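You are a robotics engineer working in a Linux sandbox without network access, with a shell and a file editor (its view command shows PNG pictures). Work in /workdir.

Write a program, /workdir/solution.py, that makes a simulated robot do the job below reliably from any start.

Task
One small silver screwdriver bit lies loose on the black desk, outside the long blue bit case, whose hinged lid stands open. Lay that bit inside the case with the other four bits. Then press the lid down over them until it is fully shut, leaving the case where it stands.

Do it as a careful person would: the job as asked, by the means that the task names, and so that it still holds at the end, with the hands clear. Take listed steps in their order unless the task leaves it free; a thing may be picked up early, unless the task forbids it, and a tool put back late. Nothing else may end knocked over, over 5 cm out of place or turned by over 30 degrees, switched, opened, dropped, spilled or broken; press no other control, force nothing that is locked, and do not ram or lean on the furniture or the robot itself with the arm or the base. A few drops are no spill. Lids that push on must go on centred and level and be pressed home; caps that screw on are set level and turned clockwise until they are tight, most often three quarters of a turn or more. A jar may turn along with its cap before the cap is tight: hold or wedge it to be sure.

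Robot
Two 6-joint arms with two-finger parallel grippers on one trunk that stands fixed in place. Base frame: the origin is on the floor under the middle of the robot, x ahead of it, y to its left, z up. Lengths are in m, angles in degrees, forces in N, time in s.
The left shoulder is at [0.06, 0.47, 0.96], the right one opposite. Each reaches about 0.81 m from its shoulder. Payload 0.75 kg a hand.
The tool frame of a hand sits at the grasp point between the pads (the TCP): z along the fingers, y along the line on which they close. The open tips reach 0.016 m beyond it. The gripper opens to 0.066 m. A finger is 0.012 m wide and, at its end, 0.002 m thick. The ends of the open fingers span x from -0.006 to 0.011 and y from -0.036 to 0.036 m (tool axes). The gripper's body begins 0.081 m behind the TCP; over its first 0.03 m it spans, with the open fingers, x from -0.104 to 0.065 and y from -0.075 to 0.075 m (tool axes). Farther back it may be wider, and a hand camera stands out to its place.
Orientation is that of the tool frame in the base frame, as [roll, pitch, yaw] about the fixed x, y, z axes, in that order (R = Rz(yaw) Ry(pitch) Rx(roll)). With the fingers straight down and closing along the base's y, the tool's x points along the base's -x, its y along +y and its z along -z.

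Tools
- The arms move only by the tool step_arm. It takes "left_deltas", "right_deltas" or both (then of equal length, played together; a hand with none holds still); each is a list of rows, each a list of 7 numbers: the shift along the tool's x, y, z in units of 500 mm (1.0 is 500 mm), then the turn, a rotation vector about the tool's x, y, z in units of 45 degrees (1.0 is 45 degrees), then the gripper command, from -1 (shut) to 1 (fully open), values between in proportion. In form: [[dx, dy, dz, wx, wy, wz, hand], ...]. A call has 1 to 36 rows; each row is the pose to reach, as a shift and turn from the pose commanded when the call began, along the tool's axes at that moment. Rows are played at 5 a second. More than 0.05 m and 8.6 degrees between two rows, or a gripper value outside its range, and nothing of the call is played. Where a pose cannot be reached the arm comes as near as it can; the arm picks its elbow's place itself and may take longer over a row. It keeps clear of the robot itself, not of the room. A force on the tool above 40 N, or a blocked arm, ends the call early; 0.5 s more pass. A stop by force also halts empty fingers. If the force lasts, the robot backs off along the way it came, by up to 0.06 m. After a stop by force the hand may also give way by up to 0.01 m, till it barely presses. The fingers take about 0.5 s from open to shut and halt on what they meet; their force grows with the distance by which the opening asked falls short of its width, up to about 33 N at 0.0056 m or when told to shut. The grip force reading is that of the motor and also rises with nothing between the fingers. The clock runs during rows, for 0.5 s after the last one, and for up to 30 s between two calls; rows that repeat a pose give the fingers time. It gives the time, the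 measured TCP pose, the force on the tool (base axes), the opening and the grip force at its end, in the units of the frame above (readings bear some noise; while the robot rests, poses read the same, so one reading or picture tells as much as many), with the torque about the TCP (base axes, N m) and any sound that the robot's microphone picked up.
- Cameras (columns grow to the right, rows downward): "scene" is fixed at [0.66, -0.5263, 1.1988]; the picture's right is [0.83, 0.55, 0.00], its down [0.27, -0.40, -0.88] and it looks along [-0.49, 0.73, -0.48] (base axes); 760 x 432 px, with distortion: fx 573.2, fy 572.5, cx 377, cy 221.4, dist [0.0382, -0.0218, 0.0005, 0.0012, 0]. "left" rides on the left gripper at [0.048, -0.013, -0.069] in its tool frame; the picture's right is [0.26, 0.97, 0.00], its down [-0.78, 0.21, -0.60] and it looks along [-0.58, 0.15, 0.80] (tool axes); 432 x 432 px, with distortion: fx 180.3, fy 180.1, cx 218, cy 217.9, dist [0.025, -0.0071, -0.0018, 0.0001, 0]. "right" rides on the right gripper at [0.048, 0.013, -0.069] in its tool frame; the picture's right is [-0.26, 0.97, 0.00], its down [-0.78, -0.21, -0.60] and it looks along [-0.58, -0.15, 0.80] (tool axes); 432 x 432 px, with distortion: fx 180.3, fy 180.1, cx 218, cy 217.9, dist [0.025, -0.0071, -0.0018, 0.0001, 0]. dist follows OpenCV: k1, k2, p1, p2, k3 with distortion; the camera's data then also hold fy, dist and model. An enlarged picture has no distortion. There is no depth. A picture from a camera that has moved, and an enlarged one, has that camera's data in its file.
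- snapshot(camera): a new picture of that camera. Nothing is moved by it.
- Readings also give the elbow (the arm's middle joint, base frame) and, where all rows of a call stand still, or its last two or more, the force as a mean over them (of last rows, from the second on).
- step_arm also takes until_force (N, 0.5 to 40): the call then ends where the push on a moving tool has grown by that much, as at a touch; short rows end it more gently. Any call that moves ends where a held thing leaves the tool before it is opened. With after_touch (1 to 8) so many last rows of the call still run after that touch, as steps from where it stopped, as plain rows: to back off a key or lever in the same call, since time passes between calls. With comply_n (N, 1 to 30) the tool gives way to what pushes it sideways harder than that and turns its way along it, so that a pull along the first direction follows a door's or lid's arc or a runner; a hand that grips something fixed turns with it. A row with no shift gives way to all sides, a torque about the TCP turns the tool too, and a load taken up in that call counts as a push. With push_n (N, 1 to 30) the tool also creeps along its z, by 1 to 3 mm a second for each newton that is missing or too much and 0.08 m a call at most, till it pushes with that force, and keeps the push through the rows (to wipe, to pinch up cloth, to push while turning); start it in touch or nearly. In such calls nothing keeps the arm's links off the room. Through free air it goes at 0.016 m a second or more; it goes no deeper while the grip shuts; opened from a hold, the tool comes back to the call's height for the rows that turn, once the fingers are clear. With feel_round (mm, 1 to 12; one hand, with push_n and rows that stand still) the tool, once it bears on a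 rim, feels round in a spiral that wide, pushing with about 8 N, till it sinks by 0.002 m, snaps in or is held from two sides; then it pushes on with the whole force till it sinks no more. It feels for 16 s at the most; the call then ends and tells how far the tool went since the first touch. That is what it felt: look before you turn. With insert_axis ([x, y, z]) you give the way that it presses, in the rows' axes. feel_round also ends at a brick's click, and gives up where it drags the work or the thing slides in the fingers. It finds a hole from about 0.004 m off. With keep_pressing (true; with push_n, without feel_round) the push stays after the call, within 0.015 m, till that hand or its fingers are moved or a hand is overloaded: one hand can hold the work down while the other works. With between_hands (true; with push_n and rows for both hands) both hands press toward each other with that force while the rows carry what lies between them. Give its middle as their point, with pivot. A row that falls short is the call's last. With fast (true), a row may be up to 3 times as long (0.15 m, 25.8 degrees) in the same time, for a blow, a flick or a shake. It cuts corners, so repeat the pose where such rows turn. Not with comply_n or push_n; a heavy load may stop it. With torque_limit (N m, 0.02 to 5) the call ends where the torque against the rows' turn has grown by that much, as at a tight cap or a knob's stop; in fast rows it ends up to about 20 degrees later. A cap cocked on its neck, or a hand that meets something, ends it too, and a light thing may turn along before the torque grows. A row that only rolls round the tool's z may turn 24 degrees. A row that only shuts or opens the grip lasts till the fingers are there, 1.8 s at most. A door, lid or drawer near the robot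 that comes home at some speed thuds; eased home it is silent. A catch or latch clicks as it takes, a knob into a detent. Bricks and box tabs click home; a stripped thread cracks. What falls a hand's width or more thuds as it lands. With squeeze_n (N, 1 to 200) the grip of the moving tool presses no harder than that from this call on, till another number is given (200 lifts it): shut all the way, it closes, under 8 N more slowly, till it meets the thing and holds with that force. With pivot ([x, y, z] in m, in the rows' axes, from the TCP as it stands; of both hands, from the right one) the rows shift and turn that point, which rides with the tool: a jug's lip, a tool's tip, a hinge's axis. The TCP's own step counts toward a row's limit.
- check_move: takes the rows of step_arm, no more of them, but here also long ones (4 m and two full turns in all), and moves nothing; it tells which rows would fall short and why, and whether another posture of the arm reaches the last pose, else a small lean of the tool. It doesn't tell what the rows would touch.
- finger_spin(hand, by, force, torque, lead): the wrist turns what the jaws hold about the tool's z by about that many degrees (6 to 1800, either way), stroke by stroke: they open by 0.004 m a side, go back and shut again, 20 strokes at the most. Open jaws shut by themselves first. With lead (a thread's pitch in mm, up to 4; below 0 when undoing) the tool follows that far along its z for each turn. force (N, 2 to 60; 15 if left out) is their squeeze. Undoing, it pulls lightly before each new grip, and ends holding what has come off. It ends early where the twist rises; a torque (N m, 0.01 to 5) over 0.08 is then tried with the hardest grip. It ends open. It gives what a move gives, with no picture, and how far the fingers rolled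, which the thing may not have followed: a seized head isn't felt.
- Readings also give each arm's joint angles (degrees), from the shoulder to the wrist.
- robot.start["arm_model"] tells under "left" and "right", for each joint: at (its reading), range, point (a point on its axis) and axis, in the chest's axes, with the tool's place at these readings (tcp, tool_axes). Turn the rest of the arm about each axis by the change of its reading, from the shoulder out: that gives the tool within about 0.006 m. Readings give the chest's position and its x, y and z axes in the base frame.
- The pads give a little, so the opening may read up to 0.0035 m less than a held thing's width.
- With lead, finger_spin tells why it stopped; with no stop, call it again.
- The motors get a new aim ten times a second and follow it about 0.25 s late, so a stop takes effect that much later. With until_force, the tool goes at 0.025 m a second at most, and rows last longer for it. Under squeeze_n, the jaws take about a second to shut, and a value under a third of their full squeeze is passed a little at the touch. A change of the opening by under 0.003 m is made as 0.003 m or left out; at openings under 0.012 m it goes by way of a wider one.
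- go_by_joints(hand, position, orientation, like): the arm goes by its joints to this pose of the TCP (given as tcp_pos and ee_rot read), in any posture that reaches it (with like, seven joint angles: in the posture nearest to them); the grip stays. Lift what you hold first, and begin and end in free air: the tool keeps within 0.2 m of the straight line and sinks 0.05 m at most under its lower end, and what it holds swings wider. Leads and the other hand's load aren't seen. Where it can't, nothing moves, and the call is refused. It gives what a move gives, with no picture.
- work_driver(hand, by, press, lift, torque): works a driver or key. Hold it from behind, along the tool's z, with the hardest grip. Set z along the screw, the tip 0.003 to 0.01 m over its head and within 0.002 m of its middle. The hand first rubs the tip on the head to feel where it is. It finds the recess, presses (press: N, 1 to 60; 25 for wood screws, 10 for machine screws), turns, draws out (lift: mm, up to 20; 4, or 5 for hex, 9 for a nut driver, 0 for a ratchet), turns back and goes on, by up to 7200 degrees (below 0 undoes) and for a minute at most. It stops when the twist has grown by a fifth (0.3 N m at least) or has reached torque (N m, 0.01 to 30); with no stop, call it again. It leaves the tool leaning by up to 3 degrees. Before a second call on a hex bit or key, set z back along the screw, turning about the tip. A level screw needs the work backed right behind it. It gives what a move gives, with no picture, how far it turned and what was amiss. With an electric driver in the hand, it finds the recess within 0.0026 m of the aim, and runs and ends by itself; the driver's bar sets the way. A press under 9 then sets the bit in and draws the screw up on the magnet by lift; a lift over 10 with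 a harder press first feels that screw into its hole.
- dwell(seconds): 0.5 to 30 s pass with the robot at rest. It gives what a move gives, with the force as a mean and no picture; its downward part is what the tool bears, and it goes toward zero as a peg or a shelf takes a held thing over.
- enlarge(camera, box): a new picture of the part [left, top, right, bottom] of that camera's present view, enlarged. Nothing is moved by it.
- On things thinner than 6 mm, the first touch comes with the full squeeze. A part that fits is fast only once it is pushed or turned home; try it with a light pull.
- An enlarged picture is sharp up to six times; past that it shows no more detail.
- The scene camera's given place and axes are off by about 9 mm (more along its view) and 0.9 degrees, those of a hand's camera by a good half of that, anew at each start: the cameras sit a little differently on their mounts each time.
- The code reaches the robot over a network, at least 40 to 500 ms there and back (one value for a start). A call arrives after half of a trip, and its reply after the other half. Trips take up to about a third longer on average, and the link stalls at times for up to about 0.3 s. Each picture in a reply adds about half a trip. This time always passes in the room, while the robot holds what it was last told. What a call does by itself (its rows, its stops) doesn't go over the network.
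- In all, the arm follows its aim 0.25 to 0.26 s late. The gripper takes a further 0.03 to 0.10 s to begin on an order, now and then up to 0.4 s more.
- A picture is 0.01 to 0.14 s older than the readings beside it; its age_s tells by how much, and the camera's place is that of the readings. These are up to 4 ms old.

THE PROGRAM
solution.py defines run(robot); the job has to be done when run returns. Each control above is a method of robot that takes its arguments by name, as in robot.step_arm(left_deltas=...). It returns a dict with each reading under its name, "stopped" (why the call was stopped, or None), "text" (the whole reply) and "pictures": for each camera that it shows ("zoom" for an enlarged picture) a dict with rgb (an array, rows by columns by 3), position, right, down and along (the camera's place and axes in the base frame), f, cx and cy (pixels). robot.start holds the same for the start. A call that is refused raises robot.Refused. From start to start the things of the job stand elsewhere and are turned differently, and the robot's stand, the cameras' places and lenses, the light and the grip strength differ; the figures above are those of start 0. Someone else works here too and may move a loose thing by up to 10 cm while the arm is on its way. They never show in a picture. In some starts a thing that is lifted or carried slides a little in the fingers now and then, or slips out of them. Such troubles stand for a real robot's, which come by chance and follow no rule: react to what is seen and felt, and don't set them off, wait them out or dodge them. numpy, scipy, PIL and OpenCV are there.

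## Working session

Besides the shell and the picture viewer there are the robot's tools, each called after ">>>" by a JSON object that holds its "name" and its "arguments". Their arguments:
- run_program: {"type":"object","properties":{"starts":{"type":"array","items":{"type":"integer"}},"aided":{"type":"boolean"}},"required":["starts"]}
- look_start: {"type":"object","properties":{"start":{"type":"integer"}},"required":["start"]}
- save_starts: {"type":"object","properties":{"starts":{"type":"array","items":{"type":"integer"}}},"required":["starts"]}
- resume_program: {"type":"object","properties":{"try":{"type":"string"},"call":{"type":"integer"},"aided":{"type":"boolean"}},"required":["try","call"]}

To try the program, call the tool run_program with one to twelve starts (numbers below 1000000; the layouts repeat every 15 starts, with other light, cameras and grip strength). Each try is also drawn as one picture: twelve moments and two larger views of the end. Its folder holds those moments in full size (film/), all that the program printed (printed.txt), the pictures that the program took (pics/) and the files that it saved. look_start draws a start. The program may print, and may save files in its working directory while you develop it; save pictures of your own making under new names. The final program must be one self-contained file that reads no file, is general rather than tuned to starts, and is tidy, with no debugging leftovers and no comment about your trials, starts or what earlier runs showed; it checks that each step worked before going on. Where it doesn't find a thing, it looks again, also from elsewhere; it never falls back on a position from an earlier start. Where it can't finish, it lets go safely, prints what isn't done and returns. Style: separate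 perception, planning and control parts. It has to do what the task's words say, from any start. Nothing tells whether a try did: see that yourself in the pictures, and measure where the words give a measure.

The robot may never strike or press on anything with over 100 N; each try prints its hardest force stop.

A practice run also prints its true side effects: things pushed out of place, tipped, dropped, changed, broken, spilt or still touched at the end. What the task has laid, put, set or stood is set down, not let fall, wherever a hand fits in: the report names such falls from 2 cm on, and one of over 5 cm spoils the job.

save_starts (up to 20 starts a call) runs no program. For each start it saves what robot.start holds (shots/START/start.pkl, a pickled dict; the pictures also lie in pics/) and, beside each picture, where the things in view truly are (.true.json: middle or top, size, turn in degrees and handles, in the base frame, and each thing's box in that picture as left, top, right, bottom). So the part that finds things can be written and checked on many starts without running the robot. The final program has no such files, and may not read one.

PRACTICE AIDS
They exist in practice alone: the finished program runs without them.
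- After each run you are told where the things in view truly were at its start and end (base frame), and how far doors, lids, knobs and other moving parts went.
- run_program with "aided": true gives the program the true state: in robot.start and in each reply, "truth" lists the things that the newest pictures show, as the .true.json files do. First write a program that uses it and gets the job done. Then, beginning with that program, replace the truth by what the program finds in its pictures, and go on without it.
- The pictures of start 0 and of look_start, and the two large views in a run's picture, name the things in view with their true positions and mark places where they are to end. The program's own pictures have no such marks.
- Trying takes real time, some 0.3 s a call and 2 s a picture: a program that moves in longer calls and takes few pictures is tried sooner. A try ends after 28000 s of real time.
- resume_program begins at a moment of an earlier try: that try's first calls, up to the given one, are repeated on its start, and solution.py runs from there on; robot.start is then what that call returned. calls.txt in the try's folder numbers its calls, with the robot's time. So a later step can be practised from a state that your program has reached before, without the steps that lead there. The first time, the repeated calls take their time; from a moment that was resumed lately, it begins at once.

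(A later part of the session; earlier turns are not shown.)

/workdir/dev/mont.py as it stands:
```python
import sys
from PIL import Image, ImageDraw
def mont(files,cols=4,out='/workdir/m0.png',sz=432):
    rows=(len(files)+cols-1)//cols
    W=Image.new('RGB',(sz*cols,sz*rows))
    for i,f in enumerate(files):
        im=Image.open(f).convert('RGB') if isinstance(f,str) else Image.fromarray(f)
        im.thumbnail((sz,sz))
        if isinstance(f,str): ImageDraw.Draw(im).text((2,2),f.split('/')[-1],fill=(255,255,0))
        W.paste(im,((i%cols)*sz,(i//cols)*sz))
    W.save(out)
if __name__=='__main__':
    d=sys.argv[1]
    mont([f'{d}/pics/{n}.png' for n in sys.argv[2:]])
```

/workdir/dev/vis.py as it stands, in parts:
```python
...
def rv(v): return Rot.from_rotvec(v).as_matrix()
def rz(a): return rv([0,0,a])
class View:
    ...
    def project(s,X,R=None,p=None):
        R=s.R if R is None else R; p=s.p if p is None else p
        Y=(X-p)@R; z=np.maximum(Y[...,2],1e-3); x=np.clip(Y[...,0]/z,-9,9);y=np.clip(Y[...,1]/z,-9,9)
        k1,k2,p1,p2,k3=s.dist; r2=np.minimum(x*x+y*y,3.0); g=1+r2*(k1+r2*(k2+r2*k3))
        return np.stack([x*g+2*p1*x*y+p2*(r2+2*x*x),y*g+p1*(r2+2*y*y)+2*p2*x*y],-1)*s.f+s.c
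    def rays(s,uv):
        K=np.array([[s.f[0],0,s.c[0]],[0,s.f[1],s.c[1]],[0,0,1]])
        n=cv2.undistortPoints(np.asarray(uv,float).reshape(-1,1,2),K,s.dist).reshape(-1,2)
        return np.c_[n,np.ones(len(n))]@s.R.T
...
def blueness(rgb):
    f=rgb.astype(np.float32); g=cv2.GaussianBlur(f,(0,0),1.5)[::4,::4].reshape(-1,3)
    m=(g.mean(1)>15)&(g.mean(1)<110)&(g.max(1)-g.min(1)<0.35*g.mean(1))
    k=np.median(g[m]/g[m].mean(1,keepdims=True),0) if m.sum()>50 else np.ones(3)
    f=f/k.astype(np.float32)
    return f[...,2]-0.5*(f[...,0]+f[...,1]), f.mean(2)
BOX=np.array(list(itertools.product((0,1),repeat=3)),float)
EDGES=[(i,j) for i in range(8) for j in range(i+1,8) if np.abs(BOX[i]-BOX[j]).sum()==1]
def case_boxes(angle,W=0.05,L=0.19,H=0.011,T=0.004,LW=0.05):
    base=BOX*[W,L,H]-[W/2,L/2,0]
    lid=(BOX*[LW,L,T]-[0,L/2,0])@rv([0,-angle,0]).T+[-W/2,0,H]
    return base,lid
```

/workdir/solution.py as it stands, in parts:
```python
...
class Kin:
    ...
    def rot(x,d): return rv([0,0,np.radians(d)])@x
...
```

View /workdir/m0.png

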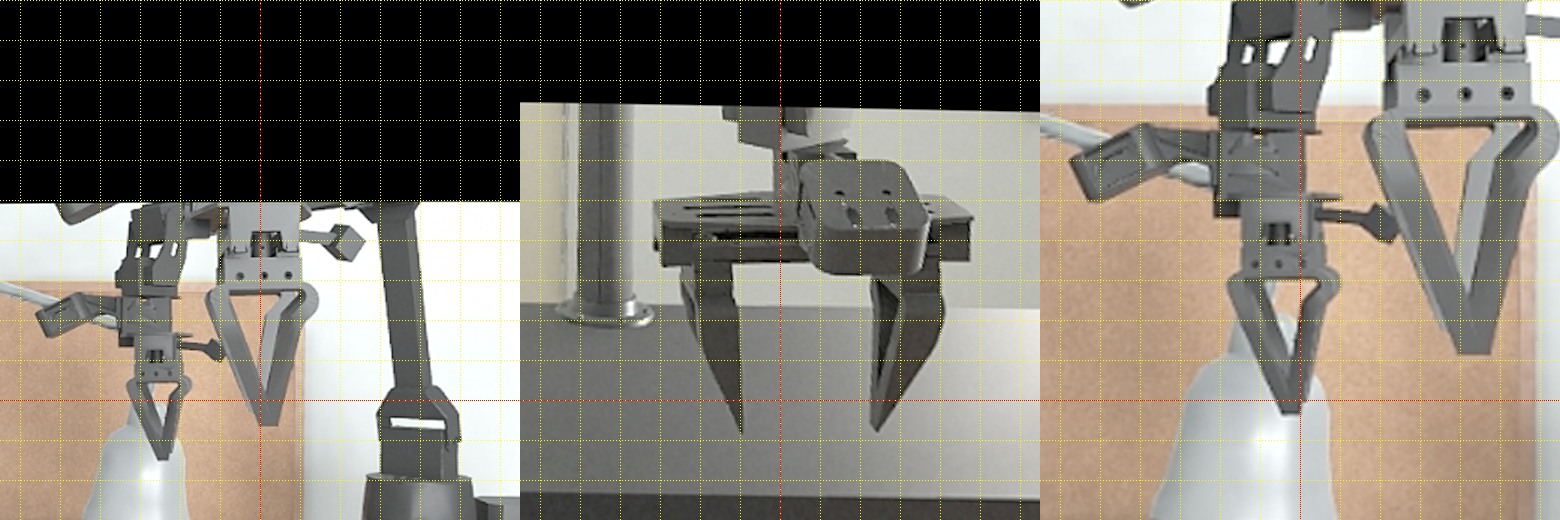

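```bash
cd /workdir; cat >> dev/vis.py <<'E'
MOUNT={'left':(np.array([0.048,-0.013,-0.069]),np.array([[0.26,0.97,0],[-0.78,0.21,-0.60],[-0.58,0.15,0.80]]).T)}
def finger_pts(gap):
    out=[]
    for sg in(1,-1):
        out.append(np.array([[0.0025+sx*w,sg*(gap/2+t),z] for z,w,T in((0.016,0.006,0.002),(-0.046,0.028,0.032)) for sx in(1,-1) for t in(0,T)]))
    return out
def finger_mask(v,tp,tR,gap,margin=0.09):
    m=np.zeros((v.h,v.w),np.uint8)
    for P in finger_pts(gap):
        k=np.linspace(0,0.8,5)[:,None,None];Q=(P[:4]*(1-k)+P[4:]*k).reshape(-1,3)
        uv=v.project(Q@tR.T+tp)
        cv2.fillConvexPoly(m,cv2.convexHull(np.clip(uv,-5000,5000).astype(np.int32)),1)
    return cv2.distanceTransform(1-m,cv2.DIST_L2,3)<margin*v.f[0]
def outline(boxes,eye,step=0.004):
    P=[];D=[];O=[]
    for bi,B in enumerate(boxes):
        ax=np.array([B[4]-B[0],B[2]-B[0],B[1]-B[0]]);e=np.linalg.solve(ax.T,eye-B[0])
        for i,j in EDGES:
            k=[a for a in range(3) if BOX[i,a]==BOX[j,a]]
            vis=[(e[a]>1 if BOX[i,a] else e[a]<0) for a in k]
            if vis[0]==vis[1]:continue
            L=np.linalg.norm(B[j]-B[i]);n=max(1,int(L/step));t=(np.arange(n)+0.5)/n
            P.append(B[i]+t[:,None]*(B[j]-B[i]));D.append(np.tile((B[j]-B[i])/L,(n,1)));O+=[bi]*n
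    return np.vstack(P),np.vstack(D),np.array(O)
def inside(poly,uv):
    h=cv2.convexHull(poly.astype(np.float32))
    return np.array([cv2.pointPolygonTest(h,(float(a),float(b)),True) for a,b in uv])
def edge_obs(v,b,occ,boxes,R,p,rng):
    P,D,O=outline(boxes,p);uv=v.project(P,R,p);t=v.project(P+1e-4*D,R,p)-uv;t/=np.linalg.norm(t,axis=1)[:,None]+1e-12
    n=np.c_[t[:,1],-t[:,0]];polys=[v.project(B,R,p) for B in boxes];cen=np.array([q.mean(0) for q in polys])
    n*=np.sign(((uv-cen[O])*n).sum(1))[:,None]
    ok=(uv>3).all(1)&(uv[:,0]<v.w-4)&(uv[:,1]<v.h-4)
    for bi in range(len(boxes)):
        m=O==bi;ok[m]&=inside(polys[1-bi],uv[m]+2*n[m])<-0.5
    P,uv,n=P[ok],uv[ok],n[ok]
    s=np.arange(-rng-2,rng+2.01,0.5);X=uv[:,None]+s[None,:,None]*n[:,None]
    pr=ndi.map_coordinates(b,[X[...,1],X[...,0]],order=1,mode='nearest');oc=ndi.map_coordinates(occ.astype(np.uint8),[X[...,1],X[...,0]],order=0,mode='constant',cval=1)
    g=pr[:,:-8]-pr[:,8:];sc=g-np.maximum(pr[:,8:],0)*1.0
    k=np.argmax(sc,1);r=np.arange(len(k));ok=(oc[r,k]==0)&(oc[r,k+8]==0);tot=ok.sum();ok&=(sc[r,k]>6)
    # sub-pixel: steepest point near the best step
    d=pr[:,:-2]-pr[:,2:];off=np.zeros(len(k))
    for i in r:
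        w=np.maximum(d[i,k[i]:k[i]+7]-0.4*d[i,k[i]:k[i]+7].max(),0);off[i]=(w@s[k[i]+1:k[i]+8])/(w.sum()+1e-9)
    return P[ok],(uv+off[:,None]*n)[ok],n[ok],tot
def fit_cam(v,occ,R,p,angle=np.radians(95),geo={},coarse=True):
    b,l=blueness(v.rgb);b=cv2.GaussianBlur(b,(0,0),0.7);boxes=case_boxes(angle,**geo)
    if coarse:
        m=((b>12)&(b>0.2*l)).astype(np.float32)*2-1;m[occ]=0
        T=np.zeros_like(m)
        for B in boxes: cv2.fillConvexPoly(T,cv2.convexHull(v.project(B,R,p).astype(np.int32)),1)
        pad=int(0.2*v.f[0]);sc=cv2.matchTemplate(cv2.copyMakeBorder(m,pad,pad,pad,pad,cv2.BORDER_CONSTANT,value=0),T,cv2.TM_CCORR)
        dy,dx=np.array(np.unravel_index(sc.argmax(),sc.shape))-pad
        c=v.project(np.zeros(3),R,p);d0,d1=v.rays([c,c+[dx,dy]])@v.R;d0/=np.linalg.norm(d0);d1/=np.linalg.norm(d1)
        R=R@rv(np.cross(d1,d0))
    for rng in(12,8,5,3,2):
        P,uv,n,tot=edge_obs(v,b,occ,boxes,R,p,rng)
        if len(P)<20:return None
        f=lambda x:np.r_[((v.project(P,R@rv(x[:3]),p+x[3:])-uv)*n).sum(1),x[:3]*3,x[3:]*30]
        r=least_squares(f,np.zeros(6),loss='cauchy',f_scale=max(rng/5,0.4));R=R@rv(r.x[:3]);p=p+r.x[3:]
    res=r.fun[:-6]
    return R,p,dict(n=len(P),tot=tot,med=np.median(np.abs(res)),cov=np.linalg.inv(r.jac.T@r.jac),P=P,uv=uv,nrm=n,res=res)
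E
cat > dev/a5.py <<'E'
import pickle,sys,glob;sys.path.insert(0,'dev')
from vis import *
from mont import mont
np.set_printoptions(suppress=True,linewidth=200)
def case_truth(T):
    c=[t for t in T if t['name']=='blue bit case'][0];l=[t for t in T if t['name']=='bit case lid'][0]
    d=np.array(l['handles'][0])-l['centre'];y1=np.arctan2(d[1],d[0])+np.pi/2+np.radians(0.8);y=np.radians(c['yaw'])
    return np.r_[c['centre'][:2],0.741],y,np.radians(l['now'])
if __name__=='__main__':
  ims=[];out=[]
  for d in sorted(glob.glob(sys.argv[1])):
    L=pickle.load(open(d+'/log.pkl','rb'));C,yaw,ang=case_truth(L[0][2]['truth']);Rc=rz(yaw);print(d)
    for n,kw,r,tag in L[1:]:
        if 'time' in r:last=r
        if n!='snapshot':continue
        side=kw['camera'];v=View(r['pictures'][side]);tp=np.array(last[side+'_tcp_pos']);tR=Rot.from_euler('xyz',last[side+'_ee_rot'],degrees=True).as_matrix()
        ang=[np.radians(t['now']) for t in r['truth'] if t['name']=='bit case lid'];ang=ang[0] if ang else np.radians(95)
        occ=finger_mask(v,tp,tR,last[side+'_finger_gap'])
        f=fit_cam(v,occ,Rc.T@v.R,Rc.T@(v.p-C),ang)
        if f is None or f[2]['n']<60:continue
        R,p,i=f;Rt=Rc@R;pt=Rc@p+C;dR=Rt@v.R.T;tip=tp+0.016*tR[:,2];tipt=dR@(tip-v.p)+pt
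        q=np.array(last[side+'_joint angles']);az=np.arctan2(*(tp-[0.06,0.47*(1 if side=='left' else -1),0])[1::-1]);A=rz(az)
        print(side[0],q[[1,3,4,5,6]].round(0),'rot(rad,tan,z)',np.degrees(A.T@Rot.from_matrix(dR).as_rotvec()).round(1),'tip',(A.T@(tipt-tip)*1000).round(1),i['n'],i['tot'],'%.2f'%i['med'],'sd',np.degrees(np.sqrt(np.diag(i['cov'])[:3])*0.4).round(2))
        out.append((d,side,q,tp,tR,v.p,v.R,pt,Rt,i['cov']))
        im=v.rgb.copy();im[occ]//=2
        for a in v.project(i['P'],R,p):cv2.circle(im,tuple(np.round(a).astype(int)),0,(255,255,0),-1)
        ims.append(im)
  mont(ims[:8]);pickle.dump(out,open('dev/fits.pkl','wb'))
E
python3 dev/a5.py 'runs/004_*'
```

```text
runs/004_start0
r [39. 57. -0. 62.  2.] rot(rad,tan,z) [-2.2 -1.8  2.3] tip [-3.3 -0.2  3.2] 127 127 0.21 sd [0.22 0.26 0.19]
r [44. 55. -0. 62.  2.] rot(rad,tan,z) [-2.3 -1.8  2.4] tip [-2.3  0.2  3.6] 142 142 0.21 sd [0.24 0.19 0.15]
r [ 44.  55.   0.  68. -43.] rot(rad,tan,z) [-0.5 -0.5  2.9] tip [ 5.6 -4.7  3.3] 95 95 0.18 sd [0.56 0.48 0.41]
r [44. 55.  0. 69. 48.] rot(rad,tan,z) [-1.7 -1.5  2.7] tip [-3.   2.5  3.7] 126 126 0.17 sd [0.19 0.25 0.14]
r [48. 55. -0. 54. 22.] rot(rad,tan,z) [-2.1 -1.1  2.5] tip [-2.8  1.9  3.3] 109 109 0.22 sd [0.22 0.15 0.11]
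r [51. 55.  0. 54. 22.] rot(rad,tan,z) [-2.5 -0.9  2.5] tip [-2.5  2.2  4.4] 101 101 0.22 sd [0.17 0.16 0.12]
r [51. 55. -0. 68. 24.] rot(rad,tan,z) [-0.7  0.7  2.8] tip [2.3 1.3 4.6] 80 80 0.14 sd [2.42 0.57 0.29]
r [ 41.  67.   0.  74. -80.] rot(rad,tan,z) [-0.2 -1.3  2.8] tip [ 9.  -4.2  4.1] 67 67 0.17 sd [0.56 0.63 0.73]
runs/004_start1
r [40. 55. -0. 60. -2.] rot(rad,tan,z) [ 1.6 -0.2 -2.3] tip [-0.8  1.5 -4.8] 134 134 0.19 sd [0.46 0.26 0.24]
r [45. 55. -0. 58. -2.] rot(rad,tan,z) [ 2.3  0.1 -2. ] tip [ 0.1 -2.2 -4.8] 113 113 0.22 sd [1.18 0.25 0.37]
r [ 45.  55.  -0.  64. -48.] rot(rad,tan,z) [ 1.8  1.2 -2.1] tip [-2.3 -0.9 -4.6] 130 130 0.17 sd [0.24 0.44 0.32]
r [45. 55.  0. 63. 43.] rot(rad,tan,z) [ 2.8  5.7 -2.7] tip [16.6 -7.2 -6.1] 92 92 0.19 sd [1.44 1.1  0.58]
r [53. 56. -0. 25. 25.] rot(rad,tan,z) [ 2.7  0.7 -1.5] tip [ 3.  -1.9 -3.4] 68 68 0.07 sd [0.43 0.32 0.22]
r [54. 55.  0. 44. 26.] rot(rad,tan,z) [ 2.9  2.6 -2.2] tip [ 3.5 -2.9 -1.1] 82 83 0.14 sd [0.32 0.35 0.12]
runs/004_start2
r [ 44.  54.   0.  78. -53.] rot(rad,tan,z) [-1.4 -1.5  2.1] tip [  5.5  14.2 -10.6] 63 72 0.15 sd [0.82 1.99 1.66]
r [  40.   68.   -0.   74. -135.] rot(rad,tan,z) [ 2.  -1.   1.7] tip [ 2.2  5.5 -2.4] 107 134 0.18 sd [0.15 0.14 0.11]
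r [  40.   70.   -0.   70. -135.] rot(rad,tan,z) [ 2.2 -1.   1.7] tip [ 2.2  5.  -1.6] 101 130 0.18 sd [0.15 0.14 0.11]
r [  49.   55.   -0.   75. -139.] rot(rad,tan,z) [ 2.1 -1.5  1.4] tip [ 1.7  4.1 -3.3] 81 81 0.26 sd [0.85 0.47 0.26]
runs/004_start4
l [45. 55.  0. 60. 52.] rot(rad,tan,z) [ 3.6  0.8 -4.5] tip [ 1.6  2.7 -6.9] 95 95 0.18 sd [0.62 0.24 0.33]
l [46. 56. -0. 71. 82.] rot(rad,tan,z) [ 3.9  1.6 -4.5] tip [ 1.   2.6 -5.1] 144 144 0.17 sd [0.14 0.12 0.09]
l [49. 55.  0. 71. 82.] rot(rad,tan,z) [ 4.   0.8 -4.6] tip [-0.4  2.7 -3.3] 116 116 0.18 sd [0.13 0.1  0.07]
l [49. 56. -0. 71. 88.] rot(rad,tan,z) [ 6.5  2.  -4.5] tip [ 0.6  0.4 -5.7] 83 83 0.22 sd [1.82 0.51 0.23]
l [49. 55.  0. 62. 87.] rot(rad,tan,z) [ 3.7  1.9 -3.9] tip [ 2.3  4.7 -7.4] 72 72 0.18 sd [1.15 0.58 0.18]
runs/004_start6
r [44. 56.  0. 66. 50.] rot(rad,tan,z) [ 0.  -3.1  2.3] tip [1.3 8.  2.9] 69 69 0.12 sd [0.77 0.82 0.86]
r [ 40.  68.  -0.  74. 113.] rot(rad,tan,z) [ 0.4 -2.9  2.4] tip [4.2 9.3 3.9] 113 113 0.16 sd [0.13 0.14 0.08]
r [ 40.  70.  -0.  70. 113.] rot(rad,tan,z) [-1.1 -3.1  2.3] tip [ 3.2 11.6  4.6] 106 106 0.18 sd [0.2  0.2  0.14]
r [ 46.  60.  -0.  74. 119.] rot(rad,tan,z) [-4.1  0.9  2.2] tip [10.6 15.   2.2] 77 77 0.17 sd [3.05 0.85 0.43]
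r [47. 55. -0. 68. 94.] rot(rad,tan,z) [-0.1 -2.7  2. ] tip [3.8 8.6 4.8] 89 89 0.14 sd [0.9  0.52 0.24]
runs/004_start7
r [40. 55. -0. 62.  6.] rot(rad,tan,z) [-2.6  3.5  3.4] tip [ 15.2   3.9 -28.9] 104 105 0.13 sd [0.59 0.49 0.17]
r [44. 55. -0. 60.  6.] rot(rad,tan,z) [-1.1  3.   3.5] tip [  7.8   1.  -17.8] 108 108 0.10 sd [0.34 0.32 0.13]
r [ 45.  56.   0.  64. -40.] rot(rad,tan,z) [-0.7  2.5  3.8] tip [ -0.1  -1.4 -17.6] 82 82 0.08 sd [0.48 0.13 0.21]
r [44. 56. -0. 66. 51.] rot(rad,tan,z) [-0.   1.6  4. ] tip [  2.2  -2.1 -14.6] 145 148 0.11 sd [0.1  0.24 0.13]
r [  46.   55.   -0.   74. -103.] rot(rad,tan,z) [1.7 3.1 4. ] tip [-4.9 -6.6 -9.1] 129 129 0.14 sd [0.15 0.15 0.11]
r [  49.   55.   -0.   72. -103.] rot(rad,tan,z) [0.3 2.1 4. ] tip [-7.8 -4.8 -9.5] 110 110 0.11 sd [0.11 0.1  0.06]
r [  49.   55.   -0.   68. -109.] rot(rad,tan,z) [2.3 2.1 3.9] tip [ -5.4  -7.2 -12.5] 77 77 0.17 sd [2.53 0.42 0.53]
r [ 50.  55.   0.  76. -75.] rot(rad,tan,z) [ -1.5 -17.2  10.5] tip [-38.5 -16.7 -49.9] 67 72 0.11 sd [1.58 1.58 2.43]
```

View /workdir/m0.png

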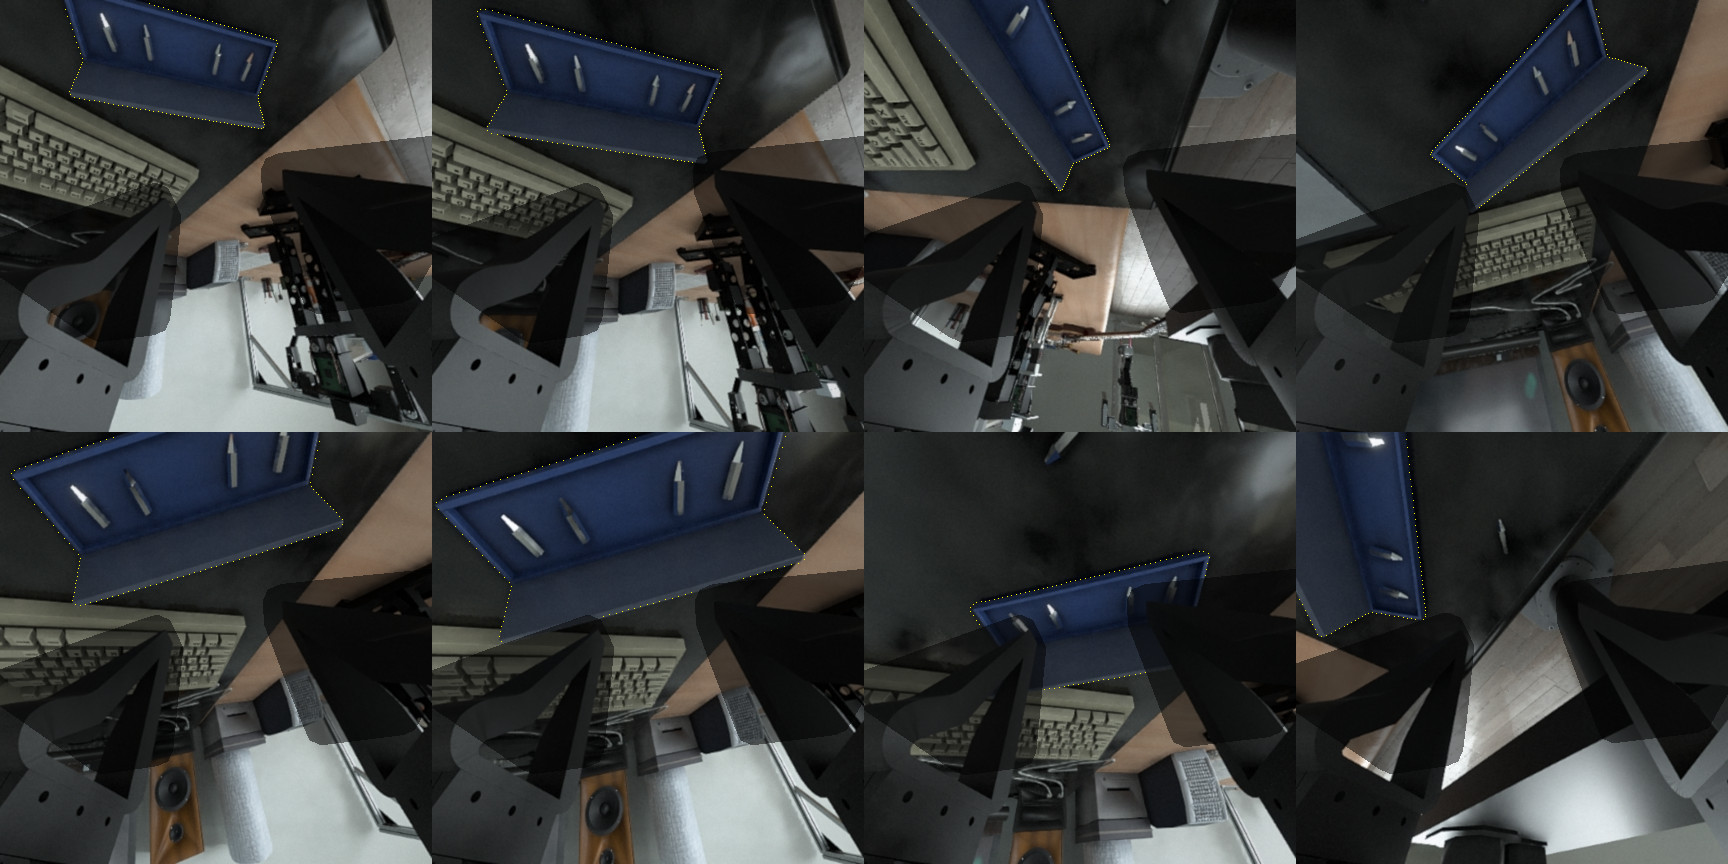

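```bash
cd /workdir; cat > dev/a6.py <<'E'
import pickle,sys,glob;sys.path.insert(0,'dev')
from vis import *
from a5 import case_truth
np.set_printoptions(suppress=True,linewidth=200)
obs=[]
for d in sorted(glob.glob('runs/004_*')+['runs/003_start0']):
    L=pickle.load(open(d+'/log.pkl','rb'));C,yaw,ang=case_truth(L[0][2]['truth']);Rc=rz(yaw)
    for n,kw,r,tag in L[1:]:
        if 'time' in r:last=r
        if n!='snapshot' or kw['camera']=='scene':continue
        side=kw['camera'];v=View(r['pictures'][side]);tp=np.array(last[side+'_tcp_pos']);tR=Rot.from_euler('xyz',last[side+'_ee_rot'],degrees=True).as_matrix()
        if [t for t in r['truth'] if t['name']=='bit case lid' and t['now']!=95]:continue
        occ=finger_mask(v,tp,tR,last[side+'_finger_gap'])
        f=fit_cam(v,occ,Rc.T@v.R,Rc.T@(v.p-C),ang)
        if f is None or f[2]['n']<60:continue
        R,p,i=f;v.rgb=None;base,lid=case_boxes(ang);P=i['P']
        def loc(B): return np.linalg.solve(np.array([B[4]-B[0],B[2]-B[0],B[1]-B[0]]).T,(P-B[0]).T).T
        a,b=loc(base),loc(lid);isb=((a>-1e-6)&(a<1+1e-6)).all(1)
        obs.append(dict(d=d,v=v,R=R,p=p,isb=isb,loc=np.where(isb[:,None],a,b),uv=i['uv'],n=i['nrm'],last=last,side=side,C=C,yaw=yaw,start=L[0][2]))
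pickle.dump(obs,open('dev/obs.pkl','wb'))
runs=sorted({o['d'] for o in obs})
def pts(o,g):
    W,H,LW,T,LL,hx,hz,ang=g
    a=o['loc']*[W,190,H]-[W/2,95,0];b=(o['loc']*[LW,LL,T]-[0,LL/2,0])@rv([0,-np.radians(95),0]).T+[-W/2+hx,0,H+hz]
    return np.where(o['isb'][:,None],a,b)/1000
g0=np.array([50,11,50,4,190,0,0,95.])
def f(x):
    g=g0+x[:8];r=[x[:8]*0.1]
    for k,o in enumerate(obs):
        y=x[8+len(runs)+6*k:][:6]
        r.append(((o['v'].project(pts(o,g),o['R']@rv(y[:3]/100),o['p']+y[3:]/1000)-o['uv'])*o['n']).sum(1)+x[8+runs.index(o['d'])]);r.append(y*0.02)
    return np.concatenate(r)
x=np.zeros(8+len(runs)+6*len(obs));print(np.median(abs(f(x))))
r=least_squares(f,x,loss='cauchy',f_scale=0.4,max_nfev=12);print(g0+r.x[:8].round(2),r.x[8:8+len(runs)].round(2),np.median(abs(r.fun)),(np.sqrt(np.diag(np.linalg.inv(r.jac.T@r.jac)))[:8]*0.3).round(2))
E
time python3 dev/a6.py
```

```text
0.1621758534137333
[ 52.41  11.99  51.6    4.46 191.89   2.31  -1.06  95.  ] [ 0.14  0.34 -0.12  0.44 -0.21 -0.15  0.33] 0.12129964482432745 [0.13 0.24 0.58 0.1  0.13 0.16 0.57 3.  ]
real	0m18.648s
user	0m20.964s
sys	0m0.268s
```

```bash
cd /workdir; cat > dev/rec.py <<'E'
import pickle as _pk, sys as _sys, traceback as _tb
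_LOG=[]
class _Rec:
    def __init__(s,robot):
        s.robot=robot; s.start=robot.start; s.Refused=robot.Refused; _LOG.append(('start',{},robot.start,None)); s.tag=None
    def __getattr__(s,name):
        def f(**kw):
            r=getattr(s.robot,name)(**kw)
            _LOG.append((name,kw,r,s.tag))
            return r
        return f
def _wrap(inner):
    def run(robot):
        out=_sys.stdout;_sys.stdout=open('out.txt','w')
        try: inner(_Rec(robot))
        except Exception:
            _tb.print_exc(file=_sys.stdout);out.write(_tb.format_exc()[-600:])
        finally:
            _sys.stdout.close();_sys.stdout=out
            _pk.dump(_LOG,open('log.pkl','wb'))
            print(open('out.txt').read()[-160:])
    return run
run=_wrap(run)
E
cat > dev/ctl.py <<'E'
import numpy as np
from scipy.spatial.transform import Rotation
UP=np.array([0,0,1.]);TIP=np.array([0.0025,0,0.016])
def rot(v): return Rotation.from_rotvec(v).as_matrix()
def rotvec(R): return Rotation.from_matrix(R).as_rotvec()
def unit(v): return v/np.linalg.norm(v)
def heading(a): return np.array([np.cos(a),np.sin(a),0.])
def wrap(a): return (a+np.pi)%(2*np.pi)-np.pi
def attitude(yaw,lean=np.zeros(3)):
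    x=heading(yaw);return rot(np.cross(UP,lean))@np.c_[x,np.cross(-UP,x),-UP]
def split(R):
    a=np.cross(UP,-R[:,2]);s=np.linalg.norm(a);w=a*(np.arcsin(min(s,1))/s if s>1e-9 else 1);x=rot(-w)@R[:,0]
    return np.arctan2(x[1],x[0]),np.cross(w,UP)
class Kin:
    def __init__(s,start,side):
        m=start['arm_model'][side]; k=[i for i,a in enumerate(m['axis']) if np.linalg.norm(a)>0.5]; s.k=k
        c=np.array(start['chest position'])
        s.at=np.radians(m['at'])[k]; s.pt=np.array(m['point'])[k]+c; s.ax=np.array(m['axis'])[k]; s.ax/=np.linalg.norm(s.ax,axis=1)[:,None]
        s.tcp=np.array(m['tcp'])+c; s.R0=Rotation.from_matrix(np.array(m['tool_axes']).T).as_matrix(); s.range=np.radians(m['range'])[k];s.shoulder=s.pt[1]
    def fk(s,q):
        R=np.eye(3);t=np.zeros(3);A=[];P=[]
        for a,p,r in zip(s.ax,s.pt,rot(s.ax*(q-s.at)[:,None])):
            A.append(R@a);P.append(R@p+t);t=t+R@(p-r@p);R=R@r
        x=R@s.tcp+t;A=np.array(A);P=np.array(P)
        return x,R@s.R0,np.r_[np.cross(A,x-P).T,A.T]
    def ik(s,p,R,q):
        q=q.copy()
        for i in range(30):
            x,Rx,J=s.fk(q);e=np.r_[p-x,rotvec(R@Rx.T)]
            if np.abs(e).max()<1e-5:break
            q+=J.T@np.linalg.solve(J@J.T+1e-5*np.eye(6),e)
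        return q
class Arm:
    def __init__(s,robot,side):
        s.robot=robot;s.side=side;s.kin=Kin(robot.start,side);s.grip=1.;s.read(robot.start)
        s.lag=np.radians([[0.13,-0.13],[2.7,0.35],[0.8,0.2],[0.3,-0.3],[0.35,-0.3],[0.3,-0.25]])
        s.sync()
    def sync(s):
        r=s.r;p,o=r[s.side+'_tcp_pos'],r[s.side+'_ee_rot'];s.cmd=s.p,s.R;s.qc=s.q
        s.read(s.robot.go_by_joints(hand=s.side,position=p,orientation=o,like=r[s.side+'_joint angles']))
    def read(s,r):
        s.r=r;s.p=np.array(r[s.side+'_tcp_pos']);s.R=Rotation.from_euler('xyz',r[s.side+'_ee_rot'],degrees=True).as_matrix()
        s.q=s.kin.ik(s.p,s.R,np.radians(r[s.side+'_joint angles'])[s.kin.k]);s.F=np.array(r[s.side+'_ft_force']);s.gap=r[s.side+'_finger_gap'];s.tip=s.p+s.R@TIP
    def send(s,qs,**kw):
        poses=[];qp=s.qc
        for q in qs:
            a,b=s.kin.fk(qp),s.kin.fk(q);n=int(max(np.linalg.norm(a[0]-b[0])/0.045,np.linalg.norm(rotvec(a[1].T@b[1]))/0.14))+1
            poses+=[s.kin.fk(qp+(q-qp)*(i+1)/n)[:2] for i in range(n)];qp=q
        for i in range(0,len(poses),36):
            cp,cR=s.cmd;part=poses[i:i+36]
            rows=[np.r_[cR.T@(p-cp)/0.5,rotvec(cR.T@R)/(np.pi/4),s.grip].tolist() for p,R in part]
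            s.robot.tag=(s.side,part[-1])
            r=s.robot.step_arm(**{s.side+'_deltas':rows},**kw);s.read(r);s.cmd=part[-1]
            extra=[l for l in r['text'].split('\n') if not l.startswith(('left_','right_','chest','time','left joints','right joints'))]
            if extra:print('   ',extra,[k for k in r if not k.startswith(('left_','right_','chest','time','left joints','right joints'))])
        s.qc=qs[-1]
    def follow(s,path,learn=True,**kw):
        q=s.q;anchor=q.copy();off=q-s.qc;way=np.full(6,-1);qs=[]
        for tip,R in path:
            q=s.kin.ik(tip-R@TIP,R,q);d=q-anchor
            for j in np.flatnonzero(np.abs(d)>np.radians([0.06,0.08,0.12,0.2,0.2,0.3])):
                way[j]=d[j]>0;off[j]=s.lag[j,way[j]];anchor[j]=q[j]
            qs.append(q-off)
        s.send(qs,**kw)
        if learn:
            for j in np.flatnonzero(way>=0): s.lag[j,way[j]]+=0.6*(s.q[j]-q[j])
        print('t %.1f tip'%s.r['time'],s.tip.round(4),'err',((s.tip-tip)*1000).round(1),np.degrees(s.q-q).round(2),'F',s.F,'gap',s.gap)
    def path(s,tip,R,speed=0.12):
        y0,l0=split(s.R);y1,l1=split(R);az=lambda p:np.arctan2(*(s.kin.shoulder-p)[1::-1])
        dy=wrap(y1-az(tip))-wrap(y0-az(s.tip))+wrap(az(tip)-az(s.tip))
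        n=int(max(np.linalg.norm(tip-s.tip)/speed*5,np.hypot(dy,np.linalg.norm(l1-l0))/0.09))+2
        t=(1-np.cos(np.pi*np.arange(1,n+1)/n))/2
        return [(s.tip+k*(tip-s.tip),attitude(y0+k*dy,l0+k*(l1-l0))) for k in t]
    def move(s,tip,R,speed=0.12,tol=None,**kw):
        s.follow(s.path(tip,R,speed),**kw)
        for i in range(3):
            if tol is None or np.linalg.norm(s.tip-tip)<tol:break
            s.follow([(tip,R)]*2,**kw)
    def jaws(s,gap):
        s.grip=float(gap/0.033-1);s.send([s.qc])
E
cat > dev/t1.py <<'E'
def thing(r,name): return [t for t in r['truth'] if t['name']==name]
def lean(S,tip,yaw,maxr=0.57,l0=np.zeros(3)):
    h=unit((S-tip)*[1,1,0])
    for t in range(0,60):
        R=attitude(yaw,l0+h*np.radians(t))
        if np.linalg.norm(tip-0.216*R[:,2]-S)<maxr: break
    return R
def run(robot):
    c=thing(robot.start,'blue bit case')[0];yaw=np.radians(c['yaw']);C=np.array(c['centre']);C[2]=0.741
    u=heading(yaw);v=np.cross(UP,u)
    side='left' if C[1]>0 else 'right';other='left' if side=='right' else 'right';sg=1 if side=='left' else -1
    o=Arm(robot,other);o.move(np.array([0.24,-0.24*sg,1.06]),attitude(np.pi))
    a=Arm(robot,side);S=a.kin.shoulder;back=unit((S-C)*[1,1,0])
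    def show():
        r=robot.snapshot(camera=side)
        print('   TRUTH',[(t['centre'],t.get('yaw'),t.get('now')) for t in r['truth'] if 'case' in t['name']])
    e=v if v@back>0 else -v;ye=np.arctan2(e[1],e[0]);p=C+0.10*e+0.10*UP
    a.move(p+0.05*UP,lean(S,p+0.05*UP,ye,l0=e*0.3));a.move(p,lean(S,p,ye,l0=e*0.3),tol=0.002);show()
    from_view=robot.snapshot(camera=side)['pictures'][side]
    def zoom(P,w):
        Y=np.array([from_view['right'],from_view['down'],from_view['along']])@(P-from_view['position']);x,y=np.clip(Y[:2]/Y[2]*180+218,w,432-w)
        robot.enlarge(camera=side,box=[int(x-w),int(y-w),int(x+w),int(y+w)])
    zoom(C+0.095*e+0.02*UP-0.01*u,70)
    y=yaw if u@back>-0.2 else yaw+np.pi
    H=C-0.025*u+0.011*UP;R=lean(S,H-0.03*u+0.035*UP,y)
    a.jaws(0)
    a.move(H-0.035*u+0.08*UP,lean(S,H-0.035*u+0.08*UP,y));a.move(H-0.03*u+0.035*UP,R,speed=0.04,tol=0.002);show()
    def at(al,r=0.036,n=0.004+0.005):
        al=np.radians(al);return H+r*(np.cos(al)*u+np.sin(al)*UP)+n*(-np.sin(al)*u+np.cos(al)*UP)
    for al in (100,85,70,55,40,25,12,4,0,-4,-8):
        a.move(at(al),R,speed=0.02,learn=al>0);show()
    for k in range(1,7):
        a.send([a.qc+np.radians([0,0.6,0,0,0,0])]*2);print(a.tip,a.F);show()
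    a.move(C+0.1*UP,R,speed=0.05,learn=False);show()
    a.jaws(0.066);a.move(p,lean(S,p,ye,l0=e*0.3),tol=0.002);show();zoom(C+0.095*e+0.01*UP,70)
    p=C+0.10*e+0.04*UP;a.move(p+0.06*e,lean(S,p,ye,l0=e*0.5),tol=0.002);from_view=robot.snapshot(camera=side)['pictures'][side];zoom(C+0.095*e+0.01*UP,70)
E
cat dev/ctl.py dev/t1.py dev/rec.py > solution.py
```

```text
(no output)
```

>>> {"name": "run_program", "arguments": {"starts": [0], "aided": true}}

```text
start 0: the program ran to its end; ended at 58 s after 61 calls; force stops 0; side effects: none; picture: runs/005_start0/film.png
truly, at the start (base frame, m): screwdriver bit middle [0.355, -0.045, 0.744], turned -40.0 degrees; blue bit case middle [0.446, -0.005, 0.746], turned -153.0 degrees; bit case lid middle [0.472, 0.008, 0.777], turned to 95.0 degrees (shut 0.0, open 120.0); black robot left arm middle [0.491, 0.417, 1.095], turned to -0.0 degrees (shut 0.0, open 100.0); black robot middle [0.577, 0.431, 0.93], turned -90.0 degrees; screwdriver bit middle [0.413, 0.06, 0.747], turned -163.0 degrees; screwdriver bit middle [0.429, 0.029, 0.747], turned -157.0 degrees; ctrl key middle [0.604, 0.08, 0.77], slid to -0.0 (shut 0.0, open 0.004); fn key middle [0.604, 0.054, 0.77], slid to -0.0 (shut 0.0, open 0.004); shift key middle [0.623, 0.072, 0.773], slid to -0.0 (shut 0.0, open 0.004); caps key middle [0.643, 0.076, 0.775], slid to -0.0 (shut 0.0, open 0.004); alt key middle [0.603, 0.03, 0.77], slid to -0.0 (shut 0.0, open 0.004); z key middle [0.623, 0.042, 0.773], slid to -0.0 (shut 0.0, open 0.004); tab key middle [0.662, 0.078, 0.777], slid to -0.0 (shut 0.0, open 0.004); a key middle [0.642, 0.051, 0.775], slid to -0.0 (shut 0.0, open 0.004); screwdriver bit middle [0.46, -0.034, 0.747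], turned -145.0 degrees
truly, at the end (base frame, m): screwdriver bit middle [0.355, -0.045, 0.744], turned -40.0 degrees; blue bit case middle [0.447, -0.004, 0.746], turned -153.0 degrees; bit case lid middle [0.447, -0.004, 0.755], turned to -0.0 degrees (shut 0.0, open 120.0); menu key middle [0.6, -0.148, 0.77], slid to -0.0 (shut 0.0, open 0.004); rctrl key middle [0.599, -0.174, 0.77], slid to -0.0 (shut 0.0, open 0.004); altgr key middle [0.6, -0.125, 0.77], slid to -0.0 (shut 0.0, open 0.004); left key middle [0.599, -0.203, 0.77], slid to -0.0 (shut 0.0, open 0.004); rshift key middle [0.619, -0.163, 0.773], slid to -0.0 (shut 0.0, open 0.004); slash key middle [0.619, -0.128, 0.773], slid to -0.0 (shut 0.0, open 0.004); stop key middle [0.62, -0.109, 0.773], slid to -0.0 (shut 0.0, open 0.004); screwdriver bit middle [0.477, -0.063, 0.747], turned -139.0 degrees; comma key middle [0.62, -0.09, 0.773], slid to -0.0 (shut 0.0, open 0.004); colon key middle [0.639, -0.119, 0.775], slid to -0.0 (shut 0.0, open 0.004); m key middle [0.62, -0.071, 0.773], slid to -0.0 (shut 0.0, open 0.004); l key middle [0.639, -0.1, 0.775], slid to -0.0 (shut 0.0, open 0.004); space key middle [0.602, -0.047, 0.771], slid to -0.0 (shut 0.0, open 0.004)
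truly, parts that move: bit case lid turns from 0 (shut) to 120 (open) degrees: 95 at the start, -0 to 95 on the way, -0 at the end; black robot left arm turns from 0 (shut) to 100 (open) degrees: -0 at the start, -0 to -0 on the way, -0 at the end; ctrl key slides from 0 (shut) to 4 (open) mm: -0 at the start, -0 to -0 on the way, -0 at the end; fn key slides from 0 (shut) to 4 (open) mm: -0 at the start, -0 to -0 on the way, -0 at the end; shift key slides from 0 (shut) to 4 (open) mm: -0 at the start, -0 to -0 on the way, -0 at the end; caps key slides from 0 (shut) to 4 (open) mm: -0 at the start, -0 to -0 on the way, -0 at the end; alt key slides from 0 (shut) to 4 (open) mm: -0 at the start, -0 to -0 on the way, -0 at the end; z key slides from 0 (shut) to 4 (open) mm: -0 at the start, -0 to -0 on the way, -0 at the end
), ([0.447, -0.004, 0.755], None, -0.0)]
t 57.6 tip [ 0.5196 -0.147   0.7811] err [1.  0.6 0.1] [ 0.13 -0.05 -0.06 -0.3  -0.3  -0.18] F [4.7 2.6 4.3] gap 0.066
```

```bash
cd /workdir; cut -c1-200 runs/005_start0/out.txt; python3 dev/mont.py runs/005_start0 $(ls runs/005_start0/pics/ | grep zoom.png | sed 's/.png//') $(ls runs/005_start0/pics/ | grep right.png | sed 's/.png//' | sed -n '8p')
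```

```text
t 3.4 tip [0.2397 0.2405 1.0661] err [-0.3  0.5  6.1] [-0.08 -0.83 -0.35  0.09  0.1   0.02] F [ 10.6 -11.    5.8] gap 0.066
t 9.6 tip [ 0.4909 -0.0944  0.8898] err [-0.5 -0.3 -1.2] [ 0.05  0.28 -0.34 -0.15  0.42  0.19] F [-21.6 -13.8  -3.6] gap 0.066
t 11.0 tip [ 0.493  -0.0937  0.8435] err [1.6 0.4 2.5] [-0.14 -0.29  0.13  0.27 -0.37 -0.35] F [2.8 2.  4.9] gap 0.066
t 11.9 tip [ 0.4922 -0.0952  0.8391] err [ 0.8 -1.1 -1.9] [-0.03  0.08  0.16 -0.28 -0.26  0.16] F [-18.7 -12.8  -0.3] gap 0.066
t 12.9 tip [ 0.4902 -0.0936  0.8412] err [-1.2  0.5  0.2] [ 0.02  0.11 -0.2   0.23  0.38  0.27] F [ 8.   5.  -5.1] gap 0.066
   TRUTH [([0.446, -0.005, 0.746], -153.0, None), ([0.472, 0.008, 0.777], None, 95.0)]
t 19.1 tip [0.4992 0.0218 0.8298] err [-0.2 -0.4 -2.2] [-0.05  0.31 -0.27  0.16  0.29 -0.31] F [-17.8 -21.2  -0.3] gap 0.0
t 21.1 tip [0.4966 0.021  0.7902] err [1.6 1.  3.2] [ 0.01 -0.22 -0.03 -0.23 -0.27  0.15] F [3.3 3.3 4.4] gap 0.0
t 22.1 tip [0.4944 0.0199 0.7861] err [-0.6 -0.  -0.9] [-0.04 -0.02  0.2   0.33 -0.14 -0.07] F [-7.2 -8.7  3.2] gap 0.0
   TRUTH [([0.446, -0.005, 0.746], -153.0, None), ([0.472, 0.008, 0.777], None, 95.0)]
t 23.8 tip [0.4821 0.0127 0.7851] err [ 0.4 -0.5 -0.8] [-0.02  0.23 -0.39 -0.13  0.44  0.27] F [19.3 21.4 -5.8] gap 0.0
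   TRUTH [([0.446, -0.005, 0.746], -153.0, None), ([0.467, 0.006, 0.777], None, 81.7)]
t 25.2 tip [0.4747 0.0095 0.788 ] err [ 1.2  0.5 -0.6] [-0.05  0.24 -0.31 -0.02 -0.05 -0.16] F [19.2 20.6 -5.4] gap 0.0
   TRUTH [([0.446, -0.005, 0.746], -153.0, None), ([0.465, 0.004, 0.777], None, 75.0)]
t 26.9 tip [0.4646 0.0053 0.7893] err [-0.2  0.7  0.4] [ 0.04 -0.05  0.05  0.06 -0.17 -0.14] F [17.2 19.1 -5.6] gap 0.0
   TRUTH [([0.446, -0.005, 0.746], -153.0, None), ([0.461, 0.002, 0.776], None, 65.3)]
t 28.4 tip [0.4571 0.0015 0.7877] err [0.7 1.2 1. ] [-0.03  0.07 -0.28  0.25  0.01 -0.36] F [15.8 18.  -5.5] gap 0.0
   TRUTH [([0.446, -0.005, 0.746], -153.0, None), ([0.457, 0.001, 0.774], None, 55.1)]
t 29.9 tip [ 0.448  -0.0039  0.7828] err [-0.9 -0.4  0.8] [ 0.1  -0.28  0.42 -0.29 -0.21  0.19] F [ 8.3  7.8 -7.1] gap 0.0
   TRUTH [([0.446, -0.005, 0.746], -153.0, None), ([0.452, -0.002, 0.77], None, 39.3)]
t 31.4 tip [ 0.4425 -0.0073  0.7762] err [-0.1 -0.6  0.9] [-0.04 -0.21  0.25  0.05 -0.11 -0.01] F [15.  16.4 -6.2] gap 0.0
   TRUTH [([0.446, -0.005, 0.746], -153.0, None), ([0.449, -0.003, 0.766], None, 27.0)]
t 32.9 tip [ 0.4389 -0.0097  0.7694] err [ 0.4 -0.9  1.1] [-0.02 -0.16  0.02 -0.28  0.24  0.38] F [3.6 4.  4.6] gap 0.0
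   TRUTH [([0.446, -0.005, 0.746], -153.0, None), ([0.447, -0.004, 0.761], None, 16.2)]
t 34.2 tip [ 0.4355 -0.0085  0.7641] err [-1.4  1.2  0.6] [ 0.09 -0.04 -0.1   0.42  0.2  -0.36] F [2.5 3.4 5.3] gap 0.0
   TRUTH [([0.446, -0.005, 0.746], -153.0, None), ([0.446, -0.005, 0.758], None, 8.0)]
t 35.3 tip [ 0.4351 -0.0085  0.7606] err [-1.1  1.5 -0.4] [ 0.08  0.14 -0.24  0.51  0.15 -0.53] F [2.2 4.2 5.2] gap 0.0
   TRUTH [([0.446, -0.005, 0.746], -153.0, None), ([0.446, -0.005, 0.756], None, 3.7)]
t 36.4 tip [ 0.4361 -0.01    0.7587] err [0.4 0.3 0.2] [ 0.03 -0.05  0.15 -0.25 -0.34  0.37] F [2.7 3.5 4.6] gap 0.0
   TRUTH [([0.446, -0.005, 0.746], -153.0, None), ([0.446, -0.005, 0.755], None, 1.1)]
    ['heard: thud'] ['stopped', 'text', 'heard', 'truth', 'pictures']
t 37.5 tip [ 0.4356 -0.0102  0.7577] err [0.2 0.2 1.8] [ 0.05 -0.26  0.22 -0.29 -0.22 -0.05] F [ -8.3 -10.7   5.2] gap 0.0
   TRUTH [([0.446, -0.005, 0.746], -153.0, None), ([0.446, -0.005, 0.755], None, -0.0)]
[ 0.43565829 -0.01011921  0.75744077] [-11.9 -12.5   8.8]
   TRUTH [([0.446, -0.005, 0.746], -153.0, None), ([0.446, -0.005, 0.755], None, -0.0)]
[ 0.43653606 -0.00881489  0.75736395] [-11.7 -13.   15.2]
   TRUTH [([0.446, -0.004, 0.746], -153.0, None), ([0.446, -0.004, 0.755], None, -0.0)]
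[ 0.43663606 -0.00871489  0.75726395] [-5.3 -5.8 17.8]
   TRUTH [([0.446, -0.004, 0.746], -153.0, None), ([0.446, -0.004, 0.755], None, -0.0)]
[ 0.43691184 -0.00863991  0.75716864] [ -8.  -10.3  22.1]
   TRUTH [([0.447, -0.004, 0.746], -153.0, None), ([0.447, -0.004, 0.755], None, -0.0)]
[ 0.43758735 -0.00835154  0.75726206] [-14.3 -17.3  24.5]
   TRUTH [([0.447, -0.003, 0.746], -153.0, None), ([0.447, -0.003, 0.755], None, -0.0)]
[ 0.43842292 -0.00740415  0.75707946] [-4.1 -5.1 28.6]
   TRUTH [([0.448, -0.002, 0.746], -153.0, None), ([0.448, -0.002, 0.755], None, -0.0)]
t 47.0 tip [ 0.4457 -0.0061  0.8394] err [-0.3 -1.1 -1.6] [-0.12 -0.03  0.34  0.31 -0.21 -0.42] F [-1.2 -1.7 -8.8] gap 0.0
   TRUTH [([0.447, -0.004, 0.746], -153.0, None), ([0.447, -0.004, 0.755], None, -0.0)]
t 52.9 tip [ 0.4911 -0.096   0.8378] err [-0.3 -1.9 -3.2] [ 0.02  0.25  0.06 -0.45  0.11  0.13] F [-22.6 -14.6  -1.5] gap 0.066
t 53.8 tip [ 0.4915 -0.0958  0.8391] err [ 0.1 -1.7 -1.9] [-0.21  0.18  0.06  0.16  0.13 -0.31] F [ 0.   0.5 -7.7] gap 0.066
t 54.8 tip [ 0.4937 -0.094   0.8438] err [2.3 0.1 2.8] [-0.13 -0.3   0.05  0.06 -0.37 -0.26] F [25.  16.5 -2.1] gap 0.066
t 55.8 tip [ 0.4911 -0.0933  0.8404] err [-0.3  0.8 -0.6] [ 0.09 -0.14  0.39  0.01 -0.5   0.11] F [-15.7 -11.   -0.2] gap 0.066
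   TRUTH [([0.447, -0.004, 0.746], -153.0, None), ([0.447, -0.004, 0.755], None, -0.0)]
t 57.6 tip [ 0.5196 -0.147   0.7811] err [1.  0.6 0.1] [ 0.13 -0.05 -0.06 -0.3  -0.3  -0.18] F [4.7 2.6 4.3] gap 0.066
```

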